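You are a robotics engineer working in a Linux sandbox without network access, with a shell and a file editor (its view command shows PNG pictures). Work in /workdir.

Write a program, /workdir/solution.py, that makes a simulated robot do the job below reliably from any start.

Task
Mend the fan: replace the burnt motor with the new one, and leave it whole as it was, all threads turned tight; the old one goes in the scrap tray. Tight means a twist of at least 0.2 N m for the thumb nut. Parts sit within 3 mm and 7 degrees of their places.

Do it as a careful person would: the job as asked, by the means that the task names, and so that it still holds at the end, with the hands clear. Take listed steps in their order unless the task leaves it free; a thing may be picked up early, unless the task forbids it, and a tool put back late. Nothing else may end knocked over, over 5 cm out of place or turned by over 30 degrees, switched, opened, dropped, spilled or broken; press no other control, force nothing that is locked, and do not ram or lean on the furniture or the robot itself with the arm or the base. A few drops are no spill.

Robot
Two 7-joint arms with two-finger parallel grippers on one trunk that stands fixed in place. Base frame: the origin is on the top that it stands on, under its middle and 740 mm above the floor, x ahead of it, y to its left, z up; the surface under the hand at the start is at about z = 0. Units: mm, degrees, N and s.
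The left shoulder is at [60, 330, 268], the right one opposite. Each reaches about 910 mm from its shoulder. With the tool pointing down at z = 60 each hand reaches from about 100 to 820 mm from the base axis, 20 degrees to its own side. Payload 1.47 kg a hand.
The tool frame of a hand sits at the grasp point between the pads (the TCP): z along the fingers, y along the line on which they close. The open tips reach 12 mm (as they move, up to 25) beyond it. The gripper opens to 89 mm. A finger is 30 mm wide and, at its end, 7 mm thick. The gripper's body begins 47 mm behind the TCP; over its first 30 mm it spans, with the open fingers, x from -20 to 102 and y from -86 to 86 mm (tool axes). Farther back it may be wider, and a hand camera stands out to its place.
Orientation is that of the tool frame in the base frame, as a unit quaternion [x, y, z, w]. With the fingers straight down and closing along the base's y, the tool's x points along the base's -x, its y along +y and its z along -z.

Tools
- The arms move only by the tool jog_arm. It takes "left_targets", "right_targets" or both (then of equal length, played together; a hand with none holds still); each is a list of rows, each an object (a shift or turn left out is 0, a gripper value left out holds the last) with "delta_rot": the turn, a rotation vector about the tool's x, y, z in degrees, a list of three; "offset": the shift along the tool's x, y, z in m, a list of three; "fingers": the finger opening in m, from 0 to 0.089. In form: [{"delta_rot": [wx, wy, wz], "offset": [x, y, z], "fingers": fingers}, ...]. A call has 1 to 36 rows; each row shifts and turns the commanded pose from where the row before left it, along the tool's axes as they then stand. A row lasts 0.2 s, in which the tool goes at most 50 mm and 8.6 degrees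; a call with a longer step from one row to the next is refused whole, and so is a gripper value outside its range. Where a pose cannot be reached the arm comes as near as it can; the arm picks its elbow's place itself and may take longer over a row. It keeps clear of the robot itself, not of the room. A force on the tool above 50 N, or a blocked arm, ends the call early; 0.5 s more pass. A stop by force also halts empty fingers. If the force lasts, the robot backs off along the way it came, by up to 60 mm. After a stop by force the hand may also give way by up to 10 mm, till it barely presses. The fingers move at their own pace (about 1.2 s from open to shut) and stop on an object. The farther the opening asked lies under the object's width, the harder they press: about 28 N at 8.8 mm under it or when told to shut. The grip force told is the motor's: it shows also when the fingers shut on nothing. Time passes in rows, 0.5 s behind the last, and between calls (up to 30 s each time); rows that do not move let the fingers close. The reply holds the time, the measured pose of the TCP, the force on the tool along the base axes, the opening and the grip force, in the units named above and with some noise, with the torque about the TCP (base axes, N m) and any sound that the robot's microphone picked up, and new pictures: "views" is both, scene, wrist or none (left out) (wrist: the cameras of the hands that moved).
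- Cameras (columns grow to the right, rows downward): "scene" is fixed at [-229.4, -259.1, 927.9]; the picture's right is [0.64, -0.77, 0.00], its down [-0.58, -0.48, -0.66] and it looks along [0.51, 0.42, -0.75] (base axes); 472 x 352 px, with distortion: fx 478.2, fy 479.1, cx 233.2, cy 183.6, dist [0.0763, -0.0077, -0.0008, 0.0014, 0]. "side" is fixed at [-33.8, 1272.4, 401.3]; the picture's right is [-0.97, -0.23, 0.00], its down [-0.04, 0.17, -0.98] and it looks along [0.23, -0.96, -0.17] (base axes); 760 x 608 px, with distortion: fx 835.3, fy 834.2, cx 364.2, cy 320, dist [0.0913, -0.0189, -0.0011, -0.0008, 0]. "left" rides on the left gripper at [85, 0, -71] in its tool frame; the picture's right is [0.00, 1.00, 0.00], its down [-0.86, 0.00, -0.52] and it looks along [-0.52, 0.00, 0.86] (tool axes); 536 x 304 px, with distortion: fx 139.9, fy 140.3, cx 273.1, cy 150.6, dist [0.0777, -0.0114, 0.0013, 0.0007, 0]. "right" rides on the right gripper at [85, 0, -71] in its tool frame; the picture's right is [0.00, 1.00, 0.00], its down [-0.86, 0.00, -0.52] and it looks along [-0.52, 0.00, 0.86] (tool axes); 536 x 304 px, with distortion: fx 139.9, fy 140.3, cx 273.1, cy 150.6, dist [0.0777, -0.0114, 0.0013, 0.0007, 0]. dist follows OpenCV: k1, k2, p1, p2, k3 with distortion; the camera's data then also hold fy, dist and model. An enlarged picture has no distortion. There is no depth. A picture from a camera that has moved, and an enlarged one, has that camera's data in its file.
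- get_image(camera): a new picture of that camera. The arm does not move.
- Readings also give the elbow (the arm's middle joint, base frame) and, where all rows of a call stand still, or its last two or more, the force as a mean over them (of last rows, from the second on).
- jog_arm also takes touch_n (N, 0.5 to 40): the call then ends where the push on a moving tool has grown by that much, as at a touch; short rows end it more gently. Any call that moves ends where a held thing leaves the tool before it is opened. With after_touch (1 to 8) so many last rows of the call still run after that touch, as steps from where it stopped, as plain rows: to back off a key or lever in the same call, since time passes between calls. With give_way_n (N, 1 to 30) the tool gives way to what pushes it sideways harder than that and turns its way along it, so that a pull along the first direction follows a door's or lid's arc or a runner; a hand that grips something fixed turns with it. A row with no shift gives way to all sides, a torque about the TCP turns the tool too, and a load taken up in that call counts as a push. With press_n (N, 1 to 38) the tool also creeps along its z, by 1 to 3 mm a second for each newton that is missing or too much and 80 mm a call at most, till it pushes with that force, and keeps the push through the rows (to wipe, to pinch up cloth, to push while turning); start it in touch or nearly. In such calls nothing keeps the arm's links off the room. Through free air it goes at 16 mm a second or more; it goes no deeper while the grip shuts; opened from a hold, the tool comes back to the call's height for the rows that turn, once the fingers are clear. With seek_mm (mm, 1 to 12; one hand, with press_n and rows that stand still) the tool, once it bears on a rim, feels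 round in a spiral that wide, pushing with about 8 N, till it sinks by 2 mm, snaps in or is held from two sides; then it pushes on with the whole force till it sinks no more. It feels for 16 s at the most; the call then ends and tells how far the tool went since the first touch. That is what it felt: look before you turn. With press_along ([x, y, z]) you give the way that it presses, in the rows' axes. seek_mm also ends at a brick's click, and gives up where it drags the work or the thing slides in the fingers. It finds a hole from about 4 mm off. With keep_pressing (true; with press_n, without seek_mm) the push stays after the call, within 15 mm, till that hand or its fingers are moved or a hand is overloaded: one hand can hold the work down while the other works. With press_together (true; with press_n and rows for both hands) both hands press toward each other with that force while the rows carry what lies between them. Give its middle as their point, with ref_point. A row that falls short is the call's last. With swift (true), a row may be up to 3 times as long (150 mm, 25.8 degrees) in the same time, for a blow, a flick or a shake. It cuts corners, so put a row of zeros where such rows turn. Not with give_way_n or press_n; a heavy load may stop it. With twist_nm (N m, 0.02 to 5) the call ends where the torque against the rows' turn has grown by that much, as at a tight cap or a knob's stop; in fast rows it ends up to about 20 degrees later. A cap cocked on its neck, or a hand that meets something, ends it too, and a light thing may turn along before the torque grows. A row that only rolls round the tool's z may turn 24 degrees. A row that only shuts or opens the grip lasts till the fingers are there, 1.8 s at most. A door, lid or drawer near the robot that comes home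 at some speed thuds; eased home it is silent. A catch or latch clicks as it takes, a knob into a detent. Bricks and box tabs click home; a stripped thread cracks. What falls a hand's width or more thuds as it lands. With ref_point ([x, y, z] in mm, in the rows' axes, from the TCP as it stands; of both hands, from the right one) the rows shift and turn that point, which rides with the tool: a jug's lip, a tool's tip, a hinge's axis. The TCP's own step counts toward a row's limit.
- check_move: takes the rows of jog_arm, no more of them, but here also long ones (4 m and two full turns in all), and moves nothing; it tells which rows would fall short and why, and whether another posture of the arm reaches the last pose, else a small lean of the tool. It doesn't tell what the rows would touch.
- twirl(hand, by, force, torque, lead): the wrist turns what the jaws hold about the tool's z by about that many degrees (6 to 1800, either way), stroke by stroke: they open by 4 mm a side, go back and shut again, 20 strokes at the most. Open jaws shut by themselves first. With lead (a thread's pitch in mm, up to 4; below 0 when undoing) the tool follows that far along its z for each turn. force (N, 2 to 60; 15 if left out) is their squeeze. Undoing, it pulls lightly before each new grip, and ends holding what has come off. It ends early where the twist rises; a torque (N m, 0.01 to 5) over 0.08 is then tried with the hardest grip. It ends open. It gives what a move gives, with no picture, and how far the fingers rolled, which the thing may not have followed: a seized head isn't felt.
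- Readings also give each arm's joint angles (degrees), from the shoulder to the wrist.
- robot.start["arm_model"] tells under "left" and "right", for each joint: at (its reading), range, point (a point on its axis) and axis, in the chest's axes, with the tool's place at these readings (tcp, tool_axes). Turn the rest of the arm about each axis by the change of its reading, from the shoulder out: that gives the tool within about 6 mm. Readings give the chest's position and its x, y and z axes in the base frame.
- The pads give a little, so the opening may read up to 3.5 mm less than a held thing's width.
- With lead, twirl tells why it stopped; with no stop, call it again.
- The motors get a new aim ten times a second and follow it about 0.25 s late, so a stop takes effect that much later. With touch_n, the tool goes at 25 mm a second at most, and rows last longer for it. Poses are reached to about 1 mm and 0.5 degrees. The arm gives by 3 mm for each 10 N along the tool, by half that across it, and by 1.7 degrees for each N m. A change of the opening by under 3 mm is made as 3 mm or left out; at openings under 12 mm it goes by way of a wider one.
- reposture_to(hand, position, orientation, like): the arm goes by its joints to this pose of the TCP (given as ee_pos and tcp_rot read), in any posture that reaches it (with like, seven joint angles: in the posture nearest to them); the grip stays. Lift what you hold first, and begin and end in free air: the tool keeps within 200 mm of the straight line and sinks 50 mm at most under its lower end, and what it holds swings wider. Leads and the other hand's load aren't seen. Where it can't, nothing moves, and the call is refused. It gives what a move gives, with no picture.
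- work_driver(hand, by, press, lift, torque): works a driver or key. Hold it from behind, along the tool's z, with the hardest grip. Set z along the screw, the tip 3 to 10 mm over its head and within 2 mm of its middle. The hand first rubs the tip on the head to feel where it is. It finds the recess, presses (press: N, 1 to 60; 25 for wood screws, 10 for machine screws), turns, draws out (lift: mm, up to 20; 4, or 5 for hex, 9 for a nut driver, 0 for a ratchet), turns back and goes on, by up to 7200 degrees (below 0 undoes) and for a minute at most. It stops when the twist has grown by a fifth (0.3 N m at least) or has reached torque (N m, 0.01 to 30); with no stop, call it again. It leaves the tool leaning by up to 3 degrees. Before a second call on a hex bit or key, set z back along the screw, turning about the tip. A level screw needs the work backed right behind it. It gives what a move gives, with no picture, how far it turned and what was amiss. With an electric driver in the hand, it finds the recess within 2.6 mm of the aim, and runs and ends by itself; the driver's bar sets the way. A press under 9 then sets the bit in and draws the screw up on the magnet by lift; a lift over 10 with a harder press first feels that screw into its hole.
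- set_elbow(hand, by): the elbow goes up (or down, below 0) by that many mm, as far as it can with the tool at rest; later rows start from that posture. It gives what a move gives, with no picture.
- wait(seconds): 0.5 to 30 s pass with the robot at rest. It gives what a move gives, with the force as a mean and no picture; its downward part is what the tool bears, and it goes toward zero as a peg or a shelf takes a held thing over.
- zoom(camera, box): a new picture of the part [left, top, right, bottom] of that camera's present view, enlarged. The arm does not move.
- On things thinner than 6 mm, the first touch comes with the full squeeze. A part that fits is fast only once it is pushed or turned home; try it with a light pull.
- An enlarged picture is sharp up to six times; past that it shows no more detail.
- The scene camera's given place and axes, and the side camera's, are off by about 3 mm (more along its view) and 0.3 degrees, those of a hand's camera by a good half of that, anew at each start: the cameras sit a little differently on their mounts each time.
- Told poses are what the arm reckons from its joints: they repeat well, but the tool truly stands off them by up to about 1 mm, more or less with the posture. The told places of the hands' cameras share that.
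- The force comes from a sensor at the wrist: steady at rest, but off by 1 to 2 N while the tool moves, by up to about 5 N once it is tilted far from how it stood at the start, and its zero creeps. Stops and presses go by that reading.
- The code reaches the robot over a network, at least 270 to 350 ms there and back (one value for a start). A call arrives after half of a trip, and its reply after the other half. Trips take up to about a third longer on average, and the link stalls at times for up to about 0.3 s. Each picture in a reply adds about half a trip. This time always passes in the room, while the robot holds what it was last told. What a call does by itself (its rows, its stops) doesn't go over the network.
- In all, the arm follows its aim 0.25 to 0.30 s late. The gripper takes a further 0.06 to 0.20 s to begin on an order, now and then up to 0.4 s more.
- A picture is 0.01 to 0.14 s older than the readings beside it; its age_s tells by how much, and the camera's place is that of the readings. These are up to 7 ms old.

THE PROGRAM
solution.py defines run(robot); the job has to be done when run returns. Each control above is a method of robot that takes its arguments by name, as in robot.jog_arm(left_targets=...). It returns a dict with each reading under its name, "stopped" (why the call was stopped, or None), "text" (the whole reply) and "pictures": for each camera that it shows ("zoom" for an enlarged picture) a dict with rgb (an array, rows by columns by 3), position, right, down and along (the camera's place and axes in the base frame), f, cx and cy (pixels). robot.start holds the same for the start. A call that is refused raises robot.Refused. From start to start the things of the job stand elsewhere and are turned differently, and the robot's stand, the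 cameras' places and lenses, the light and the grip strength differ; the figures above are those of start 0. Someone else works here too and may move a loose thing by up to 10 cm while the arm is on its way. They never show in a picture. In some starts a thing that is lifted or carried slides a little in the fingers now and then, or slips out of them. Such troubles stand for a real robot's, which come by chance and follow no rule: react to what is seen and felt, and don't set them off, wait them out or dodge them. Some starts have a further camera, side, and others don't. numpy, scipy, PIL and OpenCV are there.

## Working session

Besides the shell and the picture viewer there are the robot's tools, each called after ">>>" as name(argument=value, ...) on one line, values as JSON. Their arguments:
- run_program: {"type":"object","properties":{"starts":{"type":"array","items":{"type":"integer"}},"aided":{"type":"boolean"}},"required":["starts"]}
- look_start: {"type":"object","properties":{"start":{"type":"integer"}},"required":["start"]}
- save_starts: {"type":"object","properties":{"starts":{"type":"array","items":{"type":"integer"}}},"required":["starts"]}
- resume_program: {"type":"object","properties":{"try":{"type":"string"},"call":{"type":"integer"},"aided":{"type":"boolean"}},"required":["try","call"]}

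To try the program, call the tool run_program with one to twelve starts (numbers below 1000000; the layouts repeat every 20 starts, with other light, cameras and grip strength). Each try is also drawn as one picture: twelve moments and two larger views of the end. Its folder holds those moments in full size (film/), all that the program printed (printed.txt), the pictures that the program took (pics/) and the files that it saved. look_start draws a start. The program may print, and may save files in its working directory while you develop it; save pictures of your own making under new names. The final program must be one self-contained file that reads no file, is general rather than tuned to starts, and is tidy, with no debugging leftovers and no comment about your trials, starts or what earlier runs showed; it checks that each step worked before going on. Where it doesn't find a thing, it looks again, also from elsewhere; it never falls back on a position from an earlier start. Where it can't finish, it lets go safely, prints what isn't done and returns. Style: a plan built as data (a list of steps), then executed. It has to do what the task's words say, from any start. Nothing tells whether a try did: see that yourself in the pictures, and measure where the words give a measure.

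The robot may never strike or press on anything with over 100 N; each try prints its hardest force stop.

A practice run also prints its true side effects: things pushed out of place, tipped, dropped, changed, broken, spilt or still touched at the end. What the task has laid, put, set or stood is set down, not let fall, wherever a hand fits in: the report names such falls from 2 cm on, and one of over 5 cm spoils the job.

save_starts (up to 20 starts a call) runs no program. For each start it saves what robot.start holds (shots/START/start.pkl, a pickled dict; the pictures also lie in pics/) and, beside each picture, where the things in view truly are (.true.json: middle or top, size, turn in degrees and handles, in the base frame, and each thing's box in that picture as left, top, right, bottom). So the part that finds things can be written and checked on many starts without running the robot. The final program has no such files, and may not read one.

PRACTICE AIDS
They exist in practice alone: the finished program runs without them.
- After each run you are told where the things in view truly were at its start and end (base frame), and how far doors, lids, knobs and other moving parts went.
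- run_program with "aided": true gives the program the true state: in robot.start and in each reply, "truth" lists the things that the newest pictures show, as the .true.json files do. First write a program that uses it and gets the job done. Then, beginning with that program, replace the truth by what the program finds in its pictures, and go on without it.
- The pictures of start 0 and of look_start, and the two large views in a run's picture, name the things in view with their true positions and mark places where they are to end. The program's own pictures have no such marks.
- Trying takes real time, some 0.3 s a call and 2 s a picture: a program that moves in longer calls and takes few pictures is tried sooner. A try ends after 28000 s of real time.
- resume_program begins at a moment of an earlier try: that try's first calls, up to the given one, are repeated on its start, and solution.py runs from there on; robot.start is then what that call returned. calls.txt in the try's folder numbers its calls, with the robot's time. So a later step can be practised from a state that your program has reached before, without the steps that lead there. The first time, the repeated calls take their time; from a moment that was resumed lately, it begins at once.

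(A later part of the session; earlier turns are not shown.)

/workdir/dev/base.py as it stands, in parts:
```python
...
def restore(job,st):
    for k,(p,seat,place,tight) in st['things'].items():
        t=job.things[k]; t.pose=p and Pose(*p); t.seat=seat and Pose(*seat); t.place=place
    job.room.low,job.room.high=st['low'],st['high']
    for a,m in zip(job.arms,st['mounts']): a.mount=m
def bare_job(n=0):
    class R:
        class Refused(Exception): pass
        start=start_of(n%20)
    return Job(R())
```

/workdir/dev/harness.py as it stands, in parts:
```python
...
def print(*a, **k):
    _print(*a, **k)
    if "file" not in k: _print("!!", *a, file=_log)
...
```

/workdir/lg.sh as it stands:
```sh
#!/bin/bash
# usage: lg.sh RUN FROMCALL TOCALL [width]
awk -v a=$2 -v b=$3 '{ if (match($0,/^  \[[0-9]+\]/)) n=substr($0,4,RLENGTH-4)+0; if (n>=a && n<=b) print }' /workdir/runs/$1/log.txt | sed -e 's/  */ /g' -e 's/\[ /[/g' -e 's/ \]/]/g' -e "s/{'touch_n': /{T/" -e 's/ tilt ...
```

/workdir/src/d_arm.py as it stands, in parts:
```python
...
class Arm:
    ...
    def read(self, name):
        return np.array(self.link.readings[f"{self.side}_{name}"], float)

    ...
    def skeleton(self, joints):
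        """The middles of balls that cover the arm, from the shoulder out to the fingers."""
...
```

```bash
cd /workdir && ./lg.sh 033_start1 28 66 260; grep -n "frame is not\|fit check\|fit confirm.* frame" runs/033_start14/log.txt | cut -c1-170
```

```text
 [29] t=56 r repo p=[214.8 41.5 204.5] y-90 l38.0 F=[0.4 0.4 -0.3] T=0.03 w=88.8 g=0.1 j=[48 -29 18 158 62 26 105] 
 [30] t=59 r jog_2 [0.0] p=[214.8 41.6 204.4] y-90 l37.9 F=[0.3 0.6 -0.2] T=0.02 w=0.0 g=20.5 j=[48 -29 18 158 62 26 105] 
 fit confirm #31 frame s=0.89 like=0.69 [179.4 160.2 -0.] y-0.2 d=[0. -0.3 -0.] [0. 0. -0.1] ERR [-0.6 0.2 -0.] -0.2
 [32] t=62 r jog_6 p=[215. 46.6 69.7] y-90 l38.0 F=[0.1 0.7 -0.2] T=0.01 w=0.0 g=20.4 j=[53 0 16 151 120 14 42] 
 [33] t=64 r jog_11 {T5} p=[215.1 89.4 41.6] y-90 l37.9 F=[0.2 0.7 -0.3] T=0.02 w=0.0 g=20.6 j=[56 12 15 140 132 12 30] 
 [34] t=67 r jog_9 {T3} p=[214.9 89.3 34.3] y-90 l38.0 F=[0. 0.5 -0.1] T=0.00 w=0.0 g=20.1 j=[56 14 14 140 134 13 28] @7 TOUCH 
 [35] t=68 r jog_4 p=[214.9 89.5 34.2] y-90 l37.9 F=[-3.2 -8.5 19.] T=0.03 w=0.0 g=21.6 j=[56 14 14 140 134 13 27] 
 [36] t=70 r jog_2 p=[214.9 89.5 34.2] y-90 l38.0 F=[-4.5 -11.3 26.2] T=0.02 w=0.0 g=22.4 j=[56 14 14 140 134 13 27] 
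 [37] t=71 r jog_1 p=[214.8 89.3 34.1] y-90 l38.3 F=[-3.2 -10.3 29.2] T=0.05 w=0.0 g=22.2 j=[57 14 13 140 135 13 26] 
 [38] t=72 r jog_1 p=[214.8 89.2 34.1] y-90 l38.5 F=[-2.6 -7.8 27.6] T=0.05 w=0.0 g=21.7 j=[57 14 13 140 135 14 26] 
 [39] t=73 r jog_1 p=[214.8 89.2 34.1] y-90 l38.6 F=[-3.9 -7.5 29.4] T=0.01 w=0.0 g=21.9 j=[57 14 13 140 135 14 26] 
 grip guard cost 9.0 left makeshift False short 0.0 tool [179.4 160.2 136.3] y154.6 l180.0
 [40] t=74 l repo p=[437.2 612.6 392.1] y87 l0.2 F=[-0.2 -0.2 0.] T=0.01 w=88.8 g=0.1 j=[86 0 -123 90 0 90 50] 
 [41] t=77 l repo p=[439.8 191.4 295.] y-55 l27.0 F=[-0.6 -0.4 0.4] T=-0.01 w=88.8 g=0.0 j=[109 -34 -82 106 -9 92 -21] 
 [42] t=79 l repo p=[179. 160.8 380.1] y180 l0.3 F=[-0.1 -0.4 -0.2] T=0.01 w=88.8 g=0.0 j=[106 -60 -22 130 -20 107 -92] 
 [43] t=81 l repo p=[179.1 160.4 204.7] y180 l0.2 F=[-0.2 -0.1 0.2] T=-0.01 w=88.8 g=0.1 j=[100 -70 -34 161 -32 86 -91] 
 [44] t=83 l jog_2 [0.044] p=[179.2 160.4 204.9] y180 l0.2 F=[-0.3 -0.1 0.1] T=-0.01 w=44.0 g=0.0 j=[100 -70 -34 161 -32 86 -91] 
 fit confirm #46 frame s=0.92 like=0.77 [180.6 159.6 -0.] y-0.2 d=[1.2 -0.6 0.] [0. 0. -0.] ERR [0.6 -0.4 -0.] -0.2
 [47] t=85 l jog_1 p=[180.1 159.6 171.3] y180 l0.2 F=[-0.4 -0.3 0.3] T=-0.01 w=44.0 g=0.0 j=[98 -69 -38 166 -35 81 -92] 
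 [48] t=88 l jog_9 {T6} p=[180.2 159.6 136.1] y180 l0.1 F=[-0.3 -0.3 -0.1] T=0.00 w=44.0 g=0.1 j=[96 -67 -43 170 -41 75 -91] 
 [49] t=89 l jog_1 p=[180.2 159.5 136.3] y180 l0.2 F=[-0.3 -0.2 0.] T=0.00 w=44.0 g=0.0 j=[96 -67 -43 170 -41 75 -91] 
 [50] t=90 l jog_2 [0.0] p=[180.2 160. 136.3] y180 l0.2 F=[0.1 2.1 0.5] T=0.00 w=32.1 g=27.9 j=[96 -67 -43 170 -41 75 -91] 
 [51] t=94 l jog_15 p=[180.7 159.7 158.4] y180 l0.2 F=[-0.3 0. -0.4] T=0.01 w=32.1 g=27.5 j=[97 -69 -40 167 -37 78 -92] heard: pop
 [52] t=96 l jog_4 {T12} p=[180.7 159.3 170.6] y180 l0.2 F=[-0.2 -0.2 -0.3] T=0.00 w=32.1 g=27.9 j=[98 -70 -38 166 -36 81 -91] 
 [53] t=97 l jog_2 p=[179.9 160.1 205.5] y180 l0.2 F=[-0.2 0. -0.4] T=-0.01 w=32.1 g=13.0 j=[99 -70 -34 161 -31 86 -91] 
 [54] t=99 r jog_6 p=[215.2 89.1 44.1] y-90 l38.0 F=[0. 0.8 -0.2] T=0.00 w=0.0 g=20.2 j=[56 12 15 140 131 12 31] 
 [55] t=101 r jog_4 p=[214.6 46.7 69.9] y-90 l37.9 F=[0.3 0.5 -0.3] T=0.03 w=0.0 g=20.5 j=[52 0 17 151 120 14 43] 
 [56] t=103 r jog_5 p=[215.1 40.5 204.4] y-90 l37.9 F=[0.4 0.2 -0.3] T=0.02 w=0.0 g=20.5 j=[48 -30 18 159 62 26 105] 
 [57] t=105 r repo p=[215.6 39.5 379.7] y-91 l38.2 F=[0.2 0.7 -0.4] T=0.01 w=0.0 g=20.7 j=[38 -42 15 139 40 55 126] 
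 [58] t=107 r repo {'LIKE': [54, -26, -47, 113, 23, 76, 89]} p=[240.4 27.4 397.1] y-89 l39.7 F=[0.2 0.4 -0.3] T=0.01 w=0.0 g=20.7 j=[38 -40 10 137 39 57 123] stopped (right hand): the arm was blocked (forearm on something outside) the right forearm leant on so
!! Beginning a step again: the right arm was stopped: stopped (right hand): the arm was blocked (forearm on something outside); the commanded pose is now the measured one
 [59] t=109 r repo p=[240.6 27.2 397.4] y-90 l39.9 F=[0.1 0.6 -0.3] T=0.00 w=0.0 g=20.9 j=[36 -41 11 137 40 58 122] the right forearm leant on something, up to 12 N
 [60] t=111 r repo {'LIKE': [53, -26, -49, 111, 23, 77, 86]} p=[260.5 15.5 409.] y-89 l40.8 F=[0.3 0.7 -0.2] T=0.01 w=0.0 g=21.0 j=[32 -40 10 135 42 61 118] stopped (right hand): the arm was blocked (forearm on something outside) the right forearm leant on som
!! Beginning a step again: the right arm was stopped: stopped (right hand): the arm was blocked (forearm on something outside); the commanded pose is now the measured one
 [61] t=114 r repo p=[260.2 15.5 408.9] y-89 l40.9 F=[0.3 0.4 -0.5] T=0.03 w=0.0 g=20.9 j=[31 -40 11 134 42 62 117] hardest press of base, trunk or arm so far: 48 N
 [62] t=116 r repo {'LIKE': [51, -26, -50, 110, 24, 79, 84]} p=[294. -10.5 431.5] y-86 l43.3 F=[0.2 0.4 -0.3] T=0.01 w=0.0 g=20.6 j=[30 -38 5 131 42 65 111] stopped (right hand): the arm was blocked (forearm on something outside) the right forearm leant on som
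!! Beginning a step again: the right arm was stopped: stopped (right hand): the arm was blocked (forearm on something outside); the commanded pose is now the measured one
 [63] t=119 r repo p=[294.1 -10.4 431.2] y-86 l43.2 F=[0.1 0.7 0.1] T=0.01 w=0.0 g=20.8 j=[28 -38 6 131 43 66 110] hardest press of base, trunk or arm so far: 48 N
 [64] t=120 r repo {'LIKE': [49, -25, -52, 109, 24, 81, 80]} p=[331.3 -46.2 452.2] y-83 l45.6 F=[0.1 0.8 -0.5] T=0.01 w=0.0 g=20.5 j=[32 -36 -4 127 40 68 105] stopped (right hand): the arm was blocked (forearm on something outside) the right forearm leant on s
!! Beginning a step again: the right arm was stopped: stopped (right hand): the arm was blocked (forearm on something outside); the commanded pose is now the measured one
 [65] t=123 r repo {'LIKE': [62, -28, -46, 110, 14, 84, 85]} p=[336.1 -52.3 453.7] y-82 l45.3 F=[0.2 0.9 -0.5] T=0.01 w=0.0 g=20.4 j=[28 -35 -2 126 41 70 103] stopped (right hand): the arm was blocked (forearm on something outside) the right forearm leant on s
!! Beginning a step again: the right arm was stopped: stopped (right hand): the arm was blocked (forearm on something outside); the commanded pose is now the measured one
 [66] t=127 r repo {'LIKE': [60, -27, -46, 109, 15, 84, 83]} p=[351.7 -74.9 458.1] y-78 l44.6 F=[0.2 0.5 -0.3] T=0.02 w=0.0 g=20.4 j=[27 -33 -6 123 39 74 98] stopped (right hand): the arm was blocked (forearm on something outside) the right forearm leant on so
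!! Beginning a step again: the right arm was stopped: stopped (right hand): the arm was blocked (forearm on something outside); the commanded pose is now the measured one
11:    fit confirm #9 frame s=0.74 like=0.74 [ 183.7 -142.7    0. ] y-0.0 d=[-1.3 -2.7  0. ] [ 0.  0. -0.]
20:    fit confirm #16 frame s=0.88 like=0.83 [ 181.8 -140.9    0. ] y0.1 d=[-1.8  1.7  0. ] [0.  0.  0.2] ERR [ 1.8 -0.9  0. ] 0.1 tilt 0
22:    fit confirm #19 frame s=0.87 like=0.84 [ 179.1 -139.3    0. ] y0.1 d=[-2.8  1.6  0. ] [ 0.  0. -0.] ERR [-0.9  0.7  0. ] 0.1 tilt 0
30:    fit confirm #25 frame s=0.89 like=0.84 [ 180.2 -137.7    0.1] y0.0 d=[-0.3  2.2  0. ] [-0. -0. -0.] ERR [0.2 2.3 0.1] 0.0 tilt 0
32:    fit confirm #28 frame s=0.85 like=0.85 [ 180.  -143.1    0.1] y0.1 d=[-0.3 -5.4  0. ] [0.  0.  0.1] ERR [-0.  -3.1  0.1] 0.1 tilt 0
44:    fit confirm #37 frame s=0.88 like=0.62 [ 181.  -138.5    0. ] y0.3 d=[0.9 1.8 0. ] [0.  0.  0.2] ERR [1.  1.5 0. ] 0.3 tilt 0
57:    fit confirm #50 frame s=0.84 like=0.73 [ 180.2 -140.2    0. ] y0.0 d=[-0.8 -1.7  0. ] [-0.  -0.  -0.3] ERR [ 0.2 -0.2  0. ] 0.0 tilt 0
71:    fit check_grip #66 guard s=0.90 like=0.50 [235.7 117.4 166.6] y-0.0 l0.3 d=[-1.2  0.3 -0.3] [-0.1  0.1 -0.2] ERR [-0.3 -0.6  0.6] -0.0 tilt 0
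72:    fit check_grip #66 guard s=0.90 like=0.50 [235.6 117.3 166.6] y-0.0 l0.3 d=[-1.2  0.3 -0.4] [-0.2  0.1 -0.2] ERR [-0.4 -0.7  0.6] -0.0 tilt 0
82:    fit confirm #76 frame s=0.92 like=0.84 [ 179.1 -142.1    0. ] y-0.1 d=[-1.1 -1.9  0. ] [-0.  -0.  -0.1] ERR [ 0.1 -0.1  0. ] -0.1 tilt 0
97:    fit confirm #85 frame s=0.93 like=0.88 [ 179.8 -141.1    0. ] y-0.1 d=[0.7 1.  0. ] [-0. -0. -0.] ERR [0.8 0.9 0. ] -0.1 tilt 0
106:    fit check_grip #96 wheel s=0.79 like=0.69 [404.1 222.6 161.1] y0.1 l0.6 d=[ 0.2  0.3 -0.8] [ 0.4  0.3 -0.1] ERR [ 0.2 -0.4  2.1] -0.9 tilt 1
107:    fit check_grip #96 wheel s=0.79 like=0.69 [404.2 222.6 161.2] y0.1 l0.6 d=[ 0.3  0.3 -0.8] [ 0.3  0.3 -0.1] ERR [ 0.3 -0.3  2.2] -0.9 tilt 1
117:    fit confirm #106 frame s=0.95 like=0.94 [ 180.1 -141.5    0. ] y-0.1 d=[ 0.3 -0.3  0. ] [0. 0. 0.] ERR [1.1 0.5 0. ] -0.1 tilt 0
138:    fit confirm #111 frame s=0.97 like=0.94 [ 179.7 -141.6    0. ] y-0.0 d=[-0.4 -0.1  0. ] [0. 0. 0.] ERR [0.7 0.4 0. ] -0.0 tilt 0
205:    fit check_grip #180 first nut s=0.80 like=0.31 [257.9  -7.8 176.8] y89.8 d=[-0.2  0.8  0.4] [-0.   0.2  0. ] ERR [ 0.9 -0.8 -0.2] -0.2 tilt 0
206:    fit check_grip #180 first nut s=0.80 like=0.31 [257.9  -8.1 176.6] y89.8 d=[-0.5  0.8  0.6] [-0.   0.4  0. ] ERR [ 0.9 -1.1 -0.4] -0.2 tilt 0
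217:    fit confirm #191 frame s=0.96 like=0.80 [ 180.6 -141.7    0. ] y0.2 d=[ 0.9 -0.2  0. ] [0.  0.  0.2] ERR [0.6 0.3 0. ] 0.2 tilt 0
284:    fit check_grip #260 second nut s=0.77 like=0.20 [194.9  -8.8 177.5] y135.0 d=[-0.5  0.7 -0.3] [ 0.  -0.1  0. ] ERR [ 0.9 -0.8  0.5] 0.0 tilt 0
285:    fit check_grip #260 second nut s=0.69 like=0.15 [195.2  -6.7 179.1] y135.0 l3.2 d=[ 1.7  0.5 -1.9] [-2.9 -1.6  0. ] ERR [1.2 1.3 2.1] 0.0 tilt 0
297:    fit confirm #272 frame s=0.96 like=0.88 [ 181.2 -141.8    0. ] y0.1 d=[ 0.6 -0.   0. ] [-0.  -0.  -0.1] ERR [0.2 0.2 0. ] 0.1 tilt 0
306:    fit check_grip #283 bridge s=0.88 like=0.56 [362.5 327.9 174.5] y89.9 d=[1.3 0.5 0.9] [ 0.  -0.  -0.2] ERR [ 0.5 -0.1 -0.5] -0.1 tilt 0
307:    fit check_grip #283 bridge s=0.87 like=0.57 [362.6 327.9 174.4] y89.9 d=[1.4 0.5 1. ] [-0.  -0.  -0.2] ERR [ 0.6 -0.1 -0.6] -0.1 tilt 0
320:    fit confirm #296 frame s=0.95 like=0.94 [ 181.1 -141.5    0. ] y0.0 d=[-0.1  0.2  0. ] [-0. -0. -0.] ERR [0.1 0.5 0. ] 0.0 tilt 0
344:    fit confirm #322 frame s=0.92 like=0.90 [ 180.4 -142.3    0. ] y0.0 d=[-0.7 -0.7 -0. ] [0. 0. 0.] ERR [-0.6 -0.3  0. ] 0.0 tilt 0
355:    fit check_grip #333 burnt motor s=0.83 like=0.19 [ 241.9 -501.1  168.9] y-90.0 l0.8 d=[-1.  -0.1 -0.1] [-0.   0.9  0.1] ERR [-1.1 -0.1  0.9] 0.0 tilt 0
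356:    fit check_grip #333 burnt motor s=0.84 like=0.19 [ 241.9 -500.8  169.1] y-90.0 l1.4 d=[-1.3 -0.1 -0.2] [-0.   1.5  0.1] ERR [-1.1  0.2  1.1] 0.0 tilt 0
381:    fit confirm #358 frame s=0.94 like=0.88 [ 181.5 -141.9    0. ] y0.1 d=[1.1 0.4 0. ] [0. 0. 0.] ERR [0.5 0.1 0. ] 0.1 tilt 0
382:    fit check_grip #359 new motor s=0.76 like=0.15 [ 180.4 -142.6  168.3] y-0.4 l0.3 d=[-1.  -0.  -0.8] [-0.1  0.6 -0.3] ERR [ 0.4 -0.6  0.3] -0.4 tilt 0
383:    fit check_grip #359 new motor s=0.77 like=0.15 [ 180.3 -142.7  168.5] y-0.4 l0.9 d=[-1.2 -0.  -0.9] [-0.1  1.2 -0.3] ERR [ 0.3 -0.7  0.5] -0.4 tilt 0
394:    fit confirm #371 frame s=0.94 like=0.88 [ 182.  -141.8    0. ] y0.1 d=[0.5 0.  0. ] [0. 0. 0.] ERR [1.  0.2 0. ] 0.1 tilt 0
413:    fit confirm #388 frame s=0.94 like=0.94 [ 181.6 -141.6    0. ] y0.0 d=[-0.4  0.3  0. ] [-0.  -0.  -0.1] ERR [0.6 0.4 0. ] 0.0 tilt 0
422:    fit confirm #398 frame s=0.96 like=0.93 [ 181.6 -141.4    0. ] y0.0 d=[-0.   0.2  0. ] [0. 0. 0.] ERR [0.6 0.6 0. ] 0.0 tilt 0
440:    fit confirm #414 frame s=0.95 like=0.81 [ 181.2 -141.6    0. ] y0.1 d=[-0.3 -0.2  0. ] [0.  0.  0.1] ERR [0.2 0.4 0. ] 0.1 tilt 0
441:    fit check_grip #415 bridge s=0.87 like=0.30 [ 182.1 -140.1  175.2] y-0.0 l0.3 d=[-0.6  0.1  0.8] [-0.3 -0.  -0.1] ERR [ 0.1 -0.1  0.2] -0.0 tilt 0
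442:    fit check_grip #415 bridge s=0.90 like=0.29 [ 182.2 -139.5  174.4] y0.2 l0.3 d=[-1.2  0.   1.6] [ 0.3 -0.   0.1] ERR [ 0.2  0.5 -0.6] 0.2 tilt 0
453:    fit confirm #427 frame s=0.97 like=0.88 [ 181.3 -141.8    0. ] y0.1 d=[ 0.1 -0.2  0. ] [0. 0. 0.] ERR [0.3 0.2 0. ] 0.1 tilt 0
470:    fit confirm #442 frame s=0.96 like=0.94 [ 181.5 -141.9    0. ] y0.1 d=[ 0.2 -0.   0. ] [0. 0. 0.] ERR [0.5 0.1 0. ] 0.1 tilt 0
471:    fit check_grip #443 first nut s=0.78 like=0.00 [ 181.5 -196.8  177.7] y0.2 d=[ 0.1  0.4 -0.6] [-0.1  0.2  0. ] ERR [-0.5 -0.8  0.7] 0.2 tilt 0
472:    fit check_grip #443 first nut s=0.69 like=0.00 [ 183.8 -196.9  179.4] y0.2 l3.5 d=[ 2.3  0.5 -2.3] [ 0.  -3.3  0. ] ERR [ 1.8 -0.9  2.4] 0.2 tilt 0
560:    fit confirm #532 frame s=0.96 like=0.82 [ 182.  -141.3    0. ] y-0.3 d=[0.5 0.6 0. ] [-0.  -0.  -0.4] ERR [ 1.  -0.3  0. ] -0.3 tilt 0
576:    fit confirm #546 frame s=0.94 like=0.83 [ 181.8 -141.5    0. ] y-0.3 d=[-0.2 -0.2  0. ] [-0. -0. -0.] ERR [ 0.8 -0.5  0. ] -0.3 tilt 0
577:    fit check_grip #547 second nut s=0.77 like=0.24 [182.1 -86.8 177.7] y-0.1 l0.4 d=[-0.6  0.  -0.8] [ 0.4 -0.1 -0. ] ERR [-0.9  0.2  0.7] -0.1 tilt 1
578:    fit check_grip #547 second nut s=0.67 like=0.23 [183.2 -88.9 179.6] y-0.1 l3.3 d=[ 1.8  0.1 -2.7] [-2.9 -1.7 -0. ] ERR [ 0.2 -1.9  2.6] -0.1 tilt 1
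668:    fit confirm #638 frame s=0.12 like=0.38 [ 173.7 -137.4    0. ] y2.2 d=[-8.1  4.1  0. ] [0.  0.  2.4] ERR [ 27.7 -11.4   0. ] 43.2 tilt 0
670:    fit confirm #640 frame s=0.84 like=0.84 [ 146.5 -126.3    0. ] y-41.1 d=[-1.3  1.2  0. ] [ 0.   0.  -2.1] ERR [ 0.5 -0.3  0. ] -0.1 tilt 0
671:!! Beginning a step again: the frame is not where it was
674:    fit confirm #643 frame s=0.96 like=0.79 [ 146.5 -126.3    0. ] y-41.1 d=[-0. -0.  0.] [0. 0. 0.] ERR [ 0.5 -0.3  0. ] -0.1 tilt 0
699:    fit confirm #668 frame s=0.98 like=0.91 [ 146.8 -126.1    0. ] y-41.1 d=[0.3 0.1 0. ] [ 0.   0.  -0.1] ERR [ 0.8 -0.1  0. ] -0.1 tilt 0
716:    fit confirm #683 frame s=0.76 like=0.66 [ 146.6 -126.1    0. ] y-41.2 d=[-0.2  0.   0. ] [ 0.  0. -0.] ERR [ 0.6 -0.1  0. ] -0.2 tilt 0
717:    fit check_grip #684 wheel s=0.76 like=0.20 [ 147.3 -126.8  161.2] y30.2 d=[ 0.1  0.6 -1. ] [0.  0.2 0.1] ERR [ 0.  -0.1  1.2] -0.8 tilt 0
718:    fit check_grip #684 wheel s=0.75 like=0.20 [ 147.5 -126.7  161.4] y30.2 d=[ 0.3  0.6 -1.2] [0.  0.1 0. ] ERR [ 0.2 -0.   1.4] -0.8 tilt 0
733:    fit confirm #700 frame s=0.93 like=0.85 [ 146.6 -126.     0. ] y-41.2 d=[0.1 0.1 0. ] [0. 0. 0.] ERR [ 0.6 -0.   0. ] -0.2 tilt 0
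750:    fit confirm #715 frame s=0.83 like=0.72 [ 146.3 -126.3    0. ] y-41.2 d=[-0.3 -0.3  0. ] [ 0.   0.  -0.1] ERR [ 0.3 -0.3  0. ] -0.2 tilt 0
751:    fit check_grip #716 guard s=0.87 like=0.44 [ 145.9 -125.4  167.6] y-41.5 d=[-0.9 -0.6 -1.1] [ 0.1 -0.1 -0.3] ERR [-0.1 -0.4  0.6] 0.5 tilt 0
752:    fit check_grip #716 guard s=0.88 like=0.44 [ 145.9 -125.4  167.8] y-41.5 d=[-0.9 -0.6 -1.3] [-0.  -0.2 -0.3] ERR [-0.1 -0.4  0.8] 0.5 tilt 0
781:    fit confirm #746 frame s=0.90 like=0.75 [ 145.6 -124.3    0. ] y-40.9 d=[-0.8  2.   0. ] [0.  0.  0.3] ERR [ 0.6 -0.3  0. ] 0.1 tilt 0
```

View /workdir/runs/033_start1/film.png

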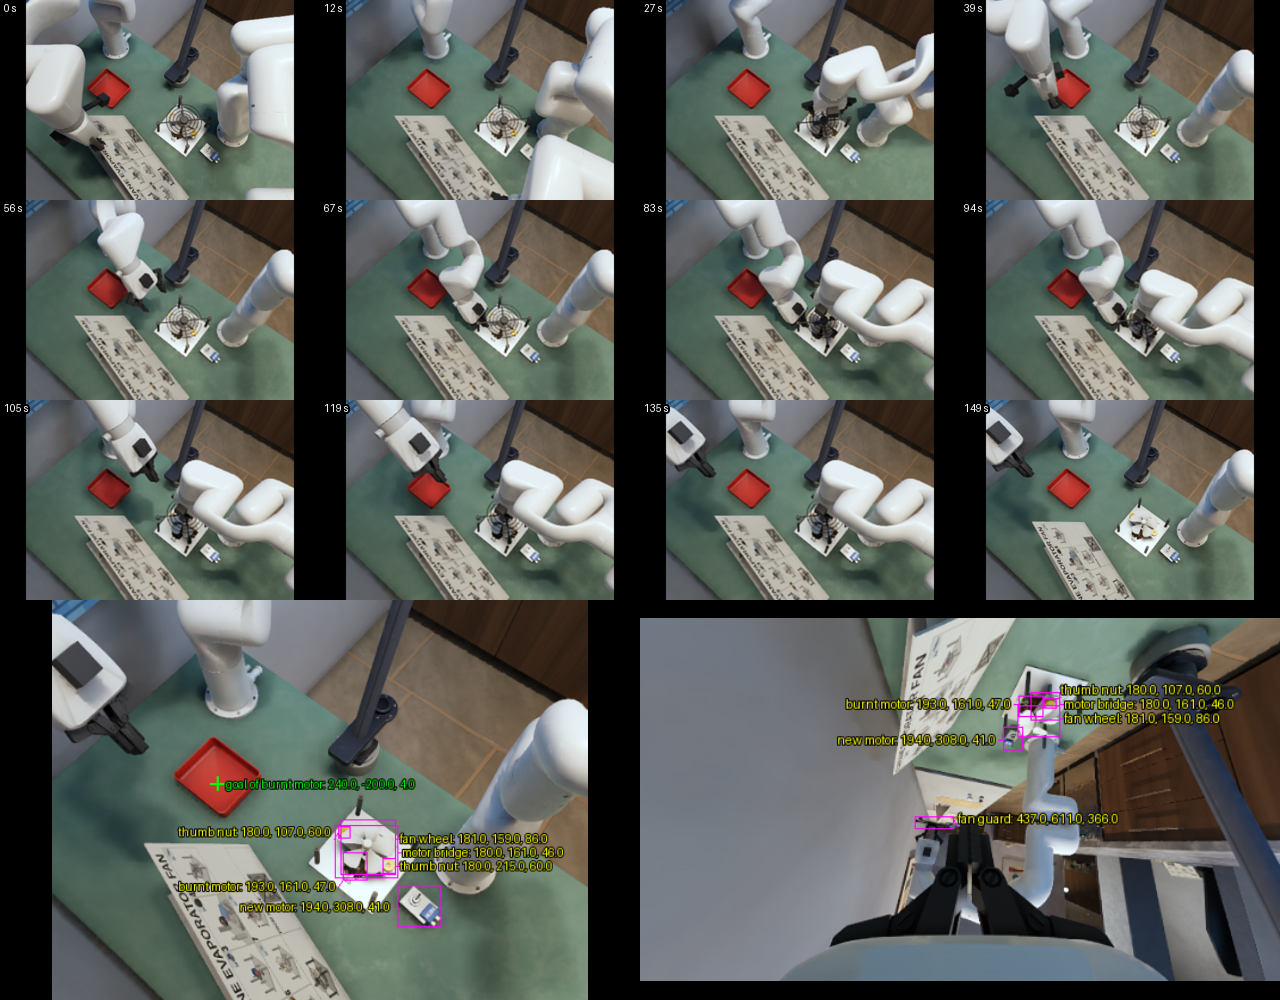

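```bash
cd /workdir && grep "\[5[78]\]\|\[6[0-9]\]\|\[7[0-9]\]" runs/033_start1/log.txt | grep -o "^ *\[[0-9]*\]\|LIKE[^}]*\|j=\[[^]]*\].*" | paste -sd' ' | sed 's/  *\[\([0-9][0-9]\)\] /\n\1 /g' | cut -c1-260; cat > /tmp/g2.py <<'EOF'
exec(open('/workdir/dev/base.py').read())
job=bare_job(1); a=job.arms[1]
st=pickle.load(open(sorted(glob.glob('/workdir/runs/033_start1/state_*.pkl'))[-1],'rb')); restore(job,st); print(st['low'],st['high'])
for j in ([48,-30,18,159,62,26,105],[38,-42,15,139,40,55,126],[38,-40,10,137,39,57,123],[32,-40,10,135,42,61,118],[30,-38,5,131,42,65,111],[32,-36,-4,127,40,68,105],[27,-33,-6,123,39,74,98],[54,-26,-47,113,23,76,89]):
    b=a.skeleton(np.array([j],float))[0]; print(j, 'miny',(b[:,1]-a.RADII).min().round(),(b[:,1]-a.RADII).argmin(), b[4:8].round().tolist())
for s in np.linspace(0,1,6):
    j=(1-s)*np.array([38,-42,15,139,40,55,126])+s*np.array([54,-26,-47,113,23,76,89]); b=a.skeleton(j[None])[0]; print(s,(b[:,1]-a.RADII).min().round(),(b[:,1]-a.RADII).argmin())
EOF
python /tmp/g2.py; ./lg.sh 033_start14 600 640 170 | cut -c1-150
```

```text
57 j=[ 38 -42  15 139  40  55 126]
58 LIKE': [54, -26, -47, 113, 23, 76, 89] j=[ 38 -40  10 137  39  57 123] stopped (right hand): the arm was blocked (forearm on something outside) the right forearm leant on something, up to 26 N | stopped (right hand): the arm was blocked (forearm on somethin
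60 LIKE': [53, -26, -49, 111, 23, 77, 86] j=[ 32 -40  10 135  42  61 118] stopped (right hand): the arm was blocked (forearm on something outside) the right forearm leant on something, up to 51 N | hardest press of base, trunk or arm so far: 48 N | stopped (ri
61 j=[ 31 -40  11 134  42  62 117]  hardest press of base, trunk or arm so far: 48 N
62 LIKE': [51, -26, -50, 110, 24, 79, 84] j=[ 30 -38   5 131  42  65 111] stopped (right hand): the arm was blocked (forearm on something outside) the right forearm leant on something, up to 25 N | hardest press of base, trunk or arm so far: 48 N | stopped (ri
63 j=[ 28 -38   6 131  43  66 110]  hardest press of base, trunk or arm so far: 48 N
64 LIKE': [49, -25, -52, 109, 24, 81, 80] j=[ 32 -36  -4 127  40  68 105] stopped (right hand): the arm was blocked (forearm on something outside) the right forearm leant on something, up to 19 N | hardest press of base, trunk or arm so far: 48 N | stopped (ri
65 LIKE': [62, -28, -46, 110, 14, 84, 85] j=[ 28 -35  -2 126  41  70 103] stopped (right hand): the arm was blocked (forearm on something outside) the right forearm leant on something, up to 61 N | hardest press of base, trunk or arm so far: 61 N | stopped (ri
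66 LIKE': [60, -27, -46, 109, 15, 84, 83] j=[ 27 -33  -6 123  39  74  98] stopped (right hand): the arm was blocked (forearm on something outside) the right forearm leant on something, up to 44 N | hardest press of base, trunk or arm so far: 61 N | stopped (ri
67 LIKE': [61, -25, -48, 106, 14, 87, 80] j=[ 32 -31 -13 120  35  77  95] stopped (right hand): the arm was blocked (forearm on something outside) the right forearm leant on something, up to 38 N | hardest press of base, trunk or arm so far: 61 N | stopped (ri
68 LIKE': [63, -23, -51, 103, 12, 89, 79] j=[ 32 -31 -13 120  34  77  94] stopped (right hand): the arm was blocked (forearm on something outside) the right forearm leant on something, up to 33 N | hardest press of base, trunk or arm so far: 61 N | stopped (ri
69 LIKE': [63, -23, -51, 103, 12, 89, 79] j=[ 32 -30 -15 118  34  78  93] stopped (right hand): the arm was blocked (forearm on something outside) the right forearm leant on something, up to 27 N | hardest press of base, trunk or arm so far: 61 N | stopped (ri
70 LIKE': [106, -59, -22, 130, -20, 106, -92] j=[102 -58 -21 130 -18 105 -94]  the right forearm leant on something, up to 12 N | hardest press of base, trunk or arm so far: 61 N
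71 j=[103 -28 -76 111 -12  99 -23]  the right forearm leant on something, up to 21 N | hardest press of base, trunk or arm so far: 61 N
71 
71 
72 j=[104 -22 -75  94  -7 113 -25]  the right forearm leant on something, up to 17 N | hardest press of base, trunk or arm so far: 61 N
72 
73 j=[103 -20 -75  94  -6 113 -26]  the right forearm leant on something, up to 20 N | hardest press of base, trunk or arm so far: 61 N
74 j=[ 119  -16 -103   98   -3   99   13]  the right forearm leant on something, up to 16 N | hardest press of base, trunk or arm so far: 61 N
75 LIKE': [100, 0, -137, 90, 0, 90, 50] j=[  82    0 -118   90    0   90   50]  the right forearm leant on something, up to 21 N | hardest press of base, trunk or arm so far: 61 N
76 LIKE': [64, -23, -52, 102, 12, 89, 78] j=[ 29 -30 -13 118  35  79  91] stopped (right hand): the arm was blocked (forearm on something outside) the right forearm leant on something, up to 44 N | hardest press of base, trunk or arm so far: 61 N | stopped (ri
[-600. -500.    0.] [ 638.  808. 2000.]
[48, -30, 18, 159, 62, 26, 105] miny -483.0 5 [[-21.0, -396.0, 547.0], [41.0, -427.0, 558.0], [61.0, -306.0, 555.0], [67.0, -237.0, 495.0]]
[38, -42, 15, 139, 40, 55, 126] miny -518.0 5 [[-73.0, -417.0, 520.0], [-21.0, -462.0, 532.0], [8.0, -358.0, 589.0], [38.0, -273.0, 572.0]]
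[38, -40, 10, 137, 39, 57, 123] miny -519.0 5 [[-63.0, -415.0, 526.0], [-13.0, -463.0, 534.0], [24.0, -365.0, 595.0], [59.0, -281.0, 580.0]]
[32, -40, 10, 135, 42, 61, 118] miny -511.0 5 [[-71.0, -401.0, 526.0], [-26.0, -455.0, 534.0], [19.0, -362.0, 598.0], [63.0, -282.0, 586.0]]
[30, -38, 5, 131, 42, 65, 111] miny -510.0 5 [[-63.0, -396.0, 531.0], [-24.0, -454.0, 535.0], [31.0, -370.0, 606.0], [82.0, -294.0, 599.0]]
[32, -36, -4, 127, 40, 68, 105] miny -519.0 5 [[-48.0, -402.0, 536.0], [-14.0, -463.0, 533.0], [48.0, -393.0, 610.0], [106.0, -321.0, 610.0]]
[27, -33, -6, 123, 39, 74, 98] miny -509.0 5 [[-41.0, -388.0, 542.0], [-14.0, -453.0, 538.0], [55.0, -391.0, 617.0], [121.0, -327.0, 619.0]]
[54, -26, -47, 113, 23, 76, 89] miny -552.0 5 [[35.0, -431.0, 547.0], [46.0, -496.0, 525.0], [136.0, -469.0, 602.0], [214.0, -420.0, 607.0]]
0.0 -518.0 5
0.2 -529.0 5
0.4 -539.0 5
0.6000000000000001 -545.0 5
0.8 -550.0 5
1.0 -552.0 5
 [600] t=1283 l jog_22 {'twist_nm': 0.1} p=[181.1 -86.1 80.] y-148 l0.1 F=[0.1 -0.3 -0.9] T=0.01 w=24.8 g=28.1 j=[63 7 10 136 -2 37 -73] 
 [601] t=1284 l jog_2 [0.0368] p=[181.1 -86.1 80.] y-148 l0.1 F=[-0.5 0. -1.4] T=0.02 w=36.4 g=0.2 j=[63 7 10 136 -2 37 -73] 
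 [602] t=1287 l jog_8 p=[181. -85.5 79.4] y28 l0.2 F=[-0.6 0. -1.1] T=0.03 w=36.4 g=0.0 j=[79 7 -5 136 1 37 101] 
 [603] t=1288 l jog_2 [0.0] p=[181.2 -85.6 79.6] y28 l0.2 F=[-0.3 -0.7 -1.1] T=0.03 w=24.4 g=28.0 j=[79 7 -5 136 1 37 101] 
 [604] t=1297 l jog_36 {'twist_nm': 0.1} p=[180.5 -86.5 79.2] y-116 l0.1 F=[0.2 -1.8 -4.2] T=0.02 w=24.4 g=27.8 j=[64 7 9 136 -2 37 -41] 
 [605] t=1300 l jog_8 {'twist_nm': 0.1} p=[180.4 -86.3 79.1] y-148 l0.1 F=[-2.6 0.4 -3.7] T=0.00 w=24.4 g=27.3 j=[61 7 12 136 -2 37 -73] 
 [606] t=1302 l jog_2 [0.0368] p=[180.9 -86. 80.] y-148 l0.1 F=[-0.6 0.1 -1.4] T=0.03 w=36.4 g=0.1 j=[61 7 12 136 -2 37 -73] 
 [607] t=1305 l jog_9 p=[180.7 -85.8 80.] y28 l0.2 F=[-0.3 -0.1 -1.5] T=0.03 w=36.4 g=0.0 j=[76 7 -2 136 0 37 101] 
 [608] t=1307 l jog_2 [0.0] p=[180.9 -85.9 80.1] y28 l0.2 F=[-0.2 -0.8 -1.3] T=0.01 w=24.0 g=27.9 j=[76 7 -2 136 0 37 101] 
 [609] t=1310 l jog_36 {'twist_nm': 0.1} p=[180.9 -85.6 80.] y-16 l0.2 F=[-0.2 -1.3 -1.1] T=0.01 w=24.0 g=27.7 j=[71 7 2 136 0 37 58] @12 the torque g
 [610] t=1312 l jog_2 [0.0368] p=[180.9 -85.6 80.] y-16 l0.2 F=[-0.6 0. -1.4] T=0.03 w=36.8 g=0.1 j=[71 7 2 136 0 37 58] 
 [611] t=1313 l jog_2 p=[181.1 -85.5 79.8] y28 l0.2 F=[-0.5 -0.2 -1.3] T=0.02 w=36.8 g=0.0 j=[74 7 0 136 0 37 102] 
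 [612] t=1315 l jog_2 [0.0] p=[181.3 -85.6 79.8] y28 l0.2 F=[-0.1 -0.5 -1.2] T=0.04 w=24.8 g=28.2 j=[74 7 0 136 0 37 102] 
 [613] t=1316 l jog_2 p=[181.3 -85.6 79.8] y24 l0.2 F=[-0.9 -0.3 -1.] T=0.13 w=24.8 g=27.9 j=[73 7 1 136 0 37 98] 
 [614] t=1318 l jog_2 p=[181.4 -85.8 79.3] y20 l0.2 F=[0. -0.1 -1.4] T=0.10 w=24.4 g=27.6 j=[73 7 1 136 0 37 94] 
 [615] t=1320 l jog_2 p=[181. -85.4 79.2] y16 l0.2 F=[1.5 -1.8 -1.2] T=0.13 w=24.0 g=28.0 j=[72 7 1 136 0 37 90] 
 [616] t=1322 l jog_2 p=[180.5 -84.9 79.4] y12 l0.1 F=[-0.5 0.2 -1.2] T=0.18 w=24.0 g=27.7 j=[72 7 2 136 0 37 86] 
 [617] t=1323 l jog_2 p=[181.9 -85.2 79.3] y8 l0.1 F=[0.7 2.1 -1.1] T=0.19 w=23.6 g=28.2 j=[72 7 2 136 0 37 82] 
 [618] t=1324 l jog_2 p=[181.4 -85.3 79.3] y4 l0.2 F=[1.4 -0.2 -2.5] T=0.27 w=23.6 g=28.1 j=[71 7 2 136 -1 37 79] 
 [619] t=1325 l jog_2 p=[181. -85.7 79.3] y0 l0.2 F=[0.4 2.7 -1.1] T=0.24 w=23.6 g=28.1 j=[71 7 3 136 -1 37 74] 
 [620] t=1326 l jog_2 p=[181. -85.7 79.3] y-4 l0.3 F=[0.5 -1.5 -3.2] T=0.12 w=23.6 g=27.9 j=[71 7 3 136 -1 37 71] 
 [621] t=1328 l jog_2 p=[180.8 -84.8 79.3] y-8 l0.3 F=[0.7 -1.1 -2.8] T=0.19 w=24.0 g=27.4 j=[70 7 4 136 -1 37 67] 
 [622] t=1329 l jog_2 p=[181.4 -85.4 79.4] y-12 l0.3 F=[0.6 -1.2 -2.7] T=0.25 w=24.0 g=28.0 j=[70 7 4 136 -1 37 63] 
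 [623] t=1330 l jog_2 p=[181.2 -85.3 79.4] y-16 l0.3 F=[-0.1 -1.6 -2.5] T=0.15 w=24.0 g=27.6 j=[70 7 4 136 -1 37 59] 
 [624] t=1332 l jog_2 p=[180.6 -84.9 79.5] y-20 l0.3 F=[0.1 -0.9 -1.7] T=0.19 w=24.0 g=28.6 j=[69 7 5 136 -1 37 55] 
 [625] t=1333 l jog_2 p=[180.7 -85.4 79.5] y-24 l0.3 F=[0.7 -0.6 -2.9] T=0.22 w=24.0 g=28.0 j=[69 7 5 136 -1 37 51] 
 [626] t=1334 l jog_2 p=[181.2 -85.6 79.5] y-28 l0.3 F=[-0.3 -0.1 -1.3] T=0.13 w=24.0 g=28.6 j=[68 7 5 136 -1 37 47] 
 [627] t=1335 l jog_2 p=[180.7 -85.1 79.5] y-32 l0.3 F=[0.5 -0.9 -2.2] T=0.31 w=24.0 g=27.8 j=[68 7 6 136 -1 37 43] 
 [628] t=1337 l jog_2 p=[181.2 -86. 79.5] y-36 l0.3 F=[0. 0.1 -0.9] T=0.30 w=24.0 g=27.8 j=[68 7 6 136 -1 37 39] 
 [629] t=1338 l jog_2 p=[180.6 -85.6 79.6] y-40 l0.3 F=[-0.1 -0.6 -1.2] T=0.06 w=24.0 g=28.0 j=[67 7 6 136 -1 37 35] 
 [630] t=1339 l jog_2 p=[180.8 -85.5 79.6] y-44 l0.3 F=[0.3 -0.9 -2.6] T=0.29 w=24.0 g=28.3 j=[67 7 7 136 -1 37 31] 
 [631] t=1342 l jog_2 [0.0368] p=[180.7 -85.8 79.7] y-44 l0.3 F=[-0.4 -0.1 -1.6] T=0.02 w=36.8 g=0.0 j=[67 7 7 136 -1 37 30] 
 [632] t=1343 l jog_4 p=[180.6 -85.8 79.7] y28 l0.2 F=[-0.6 0.1 -1.2] T=0.02 w=36.8 g=0.1 j=[71 7 3 136 -1 37 102] 
 [633] t=1345 l jog_2 [0.0] p=[180.6 -85.8 79.7] y28 l0.2 F=[-0.8 -0.1 -0.9] T=-0.01 w=24.0 g=28.4 j=[71 7 3 136 -1 37 102] 
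 [634] t=1346 l jog_2 p=[180.6 -85.8 79.7] y25 l0.2 F=[-1.2 -0.2 -1.4] T=0.50 w=24.0 g=28.1 j=[70 7 4 136 -1 37 99] 
 [635] t=1348 l jog_2 [0.0368] p=[180.6 -85.9 79.7] y24 l0.2 F=[-0.7 0.1 -1.] T=0.03 w=36.8 g=0.0 j=[70 7 4 136 -1 37 98] 
 [636] t=1351 l jog_12 {T12} p=[180.9 -85.8 124.8] y24 l0.2 F=[-0.8 -0.1 -1.2] T=0.04 w=36.8 g=0.0 j=[70 1 4 134 0 45 98] 
 [637] t=1352 l jog_4 p=[180.9 -84.7 204.] y24 l0.2 F=[-0.7 0. -1.3] T=0.02 w=36.8 g=0.0 j=[69 -6 5 128 0 58 97] 
 fit confirm #638 frame s=0.12 like=0.38 [173.7 -137.4 0.] y2.2 d=[-8.1 4.1 0.] [0. 0. 2.4] ERR [27.7 -11.4 0.] 43.2
 search ['FRAME'] [(0.86, [148.0, -127.0], 51), (0.24, [248.0, -191.0], 66), (0.19, [122.0, -243.0], 66)]
 fit confirm #640 frame s=0.84 like=0.84 [146.5 -126.3 0.] y-41.1 d=[-1.3 1.2 0.] [0. 0. -2.1] ERR [0.5 -0.3 0.] -0.1
!! Beginning a step again: the frame is not where it was
 grip second nut cost 17.7 left makeshift False short 0.0 tool [182. -85.6 79.9] y150.3 l180.0
```

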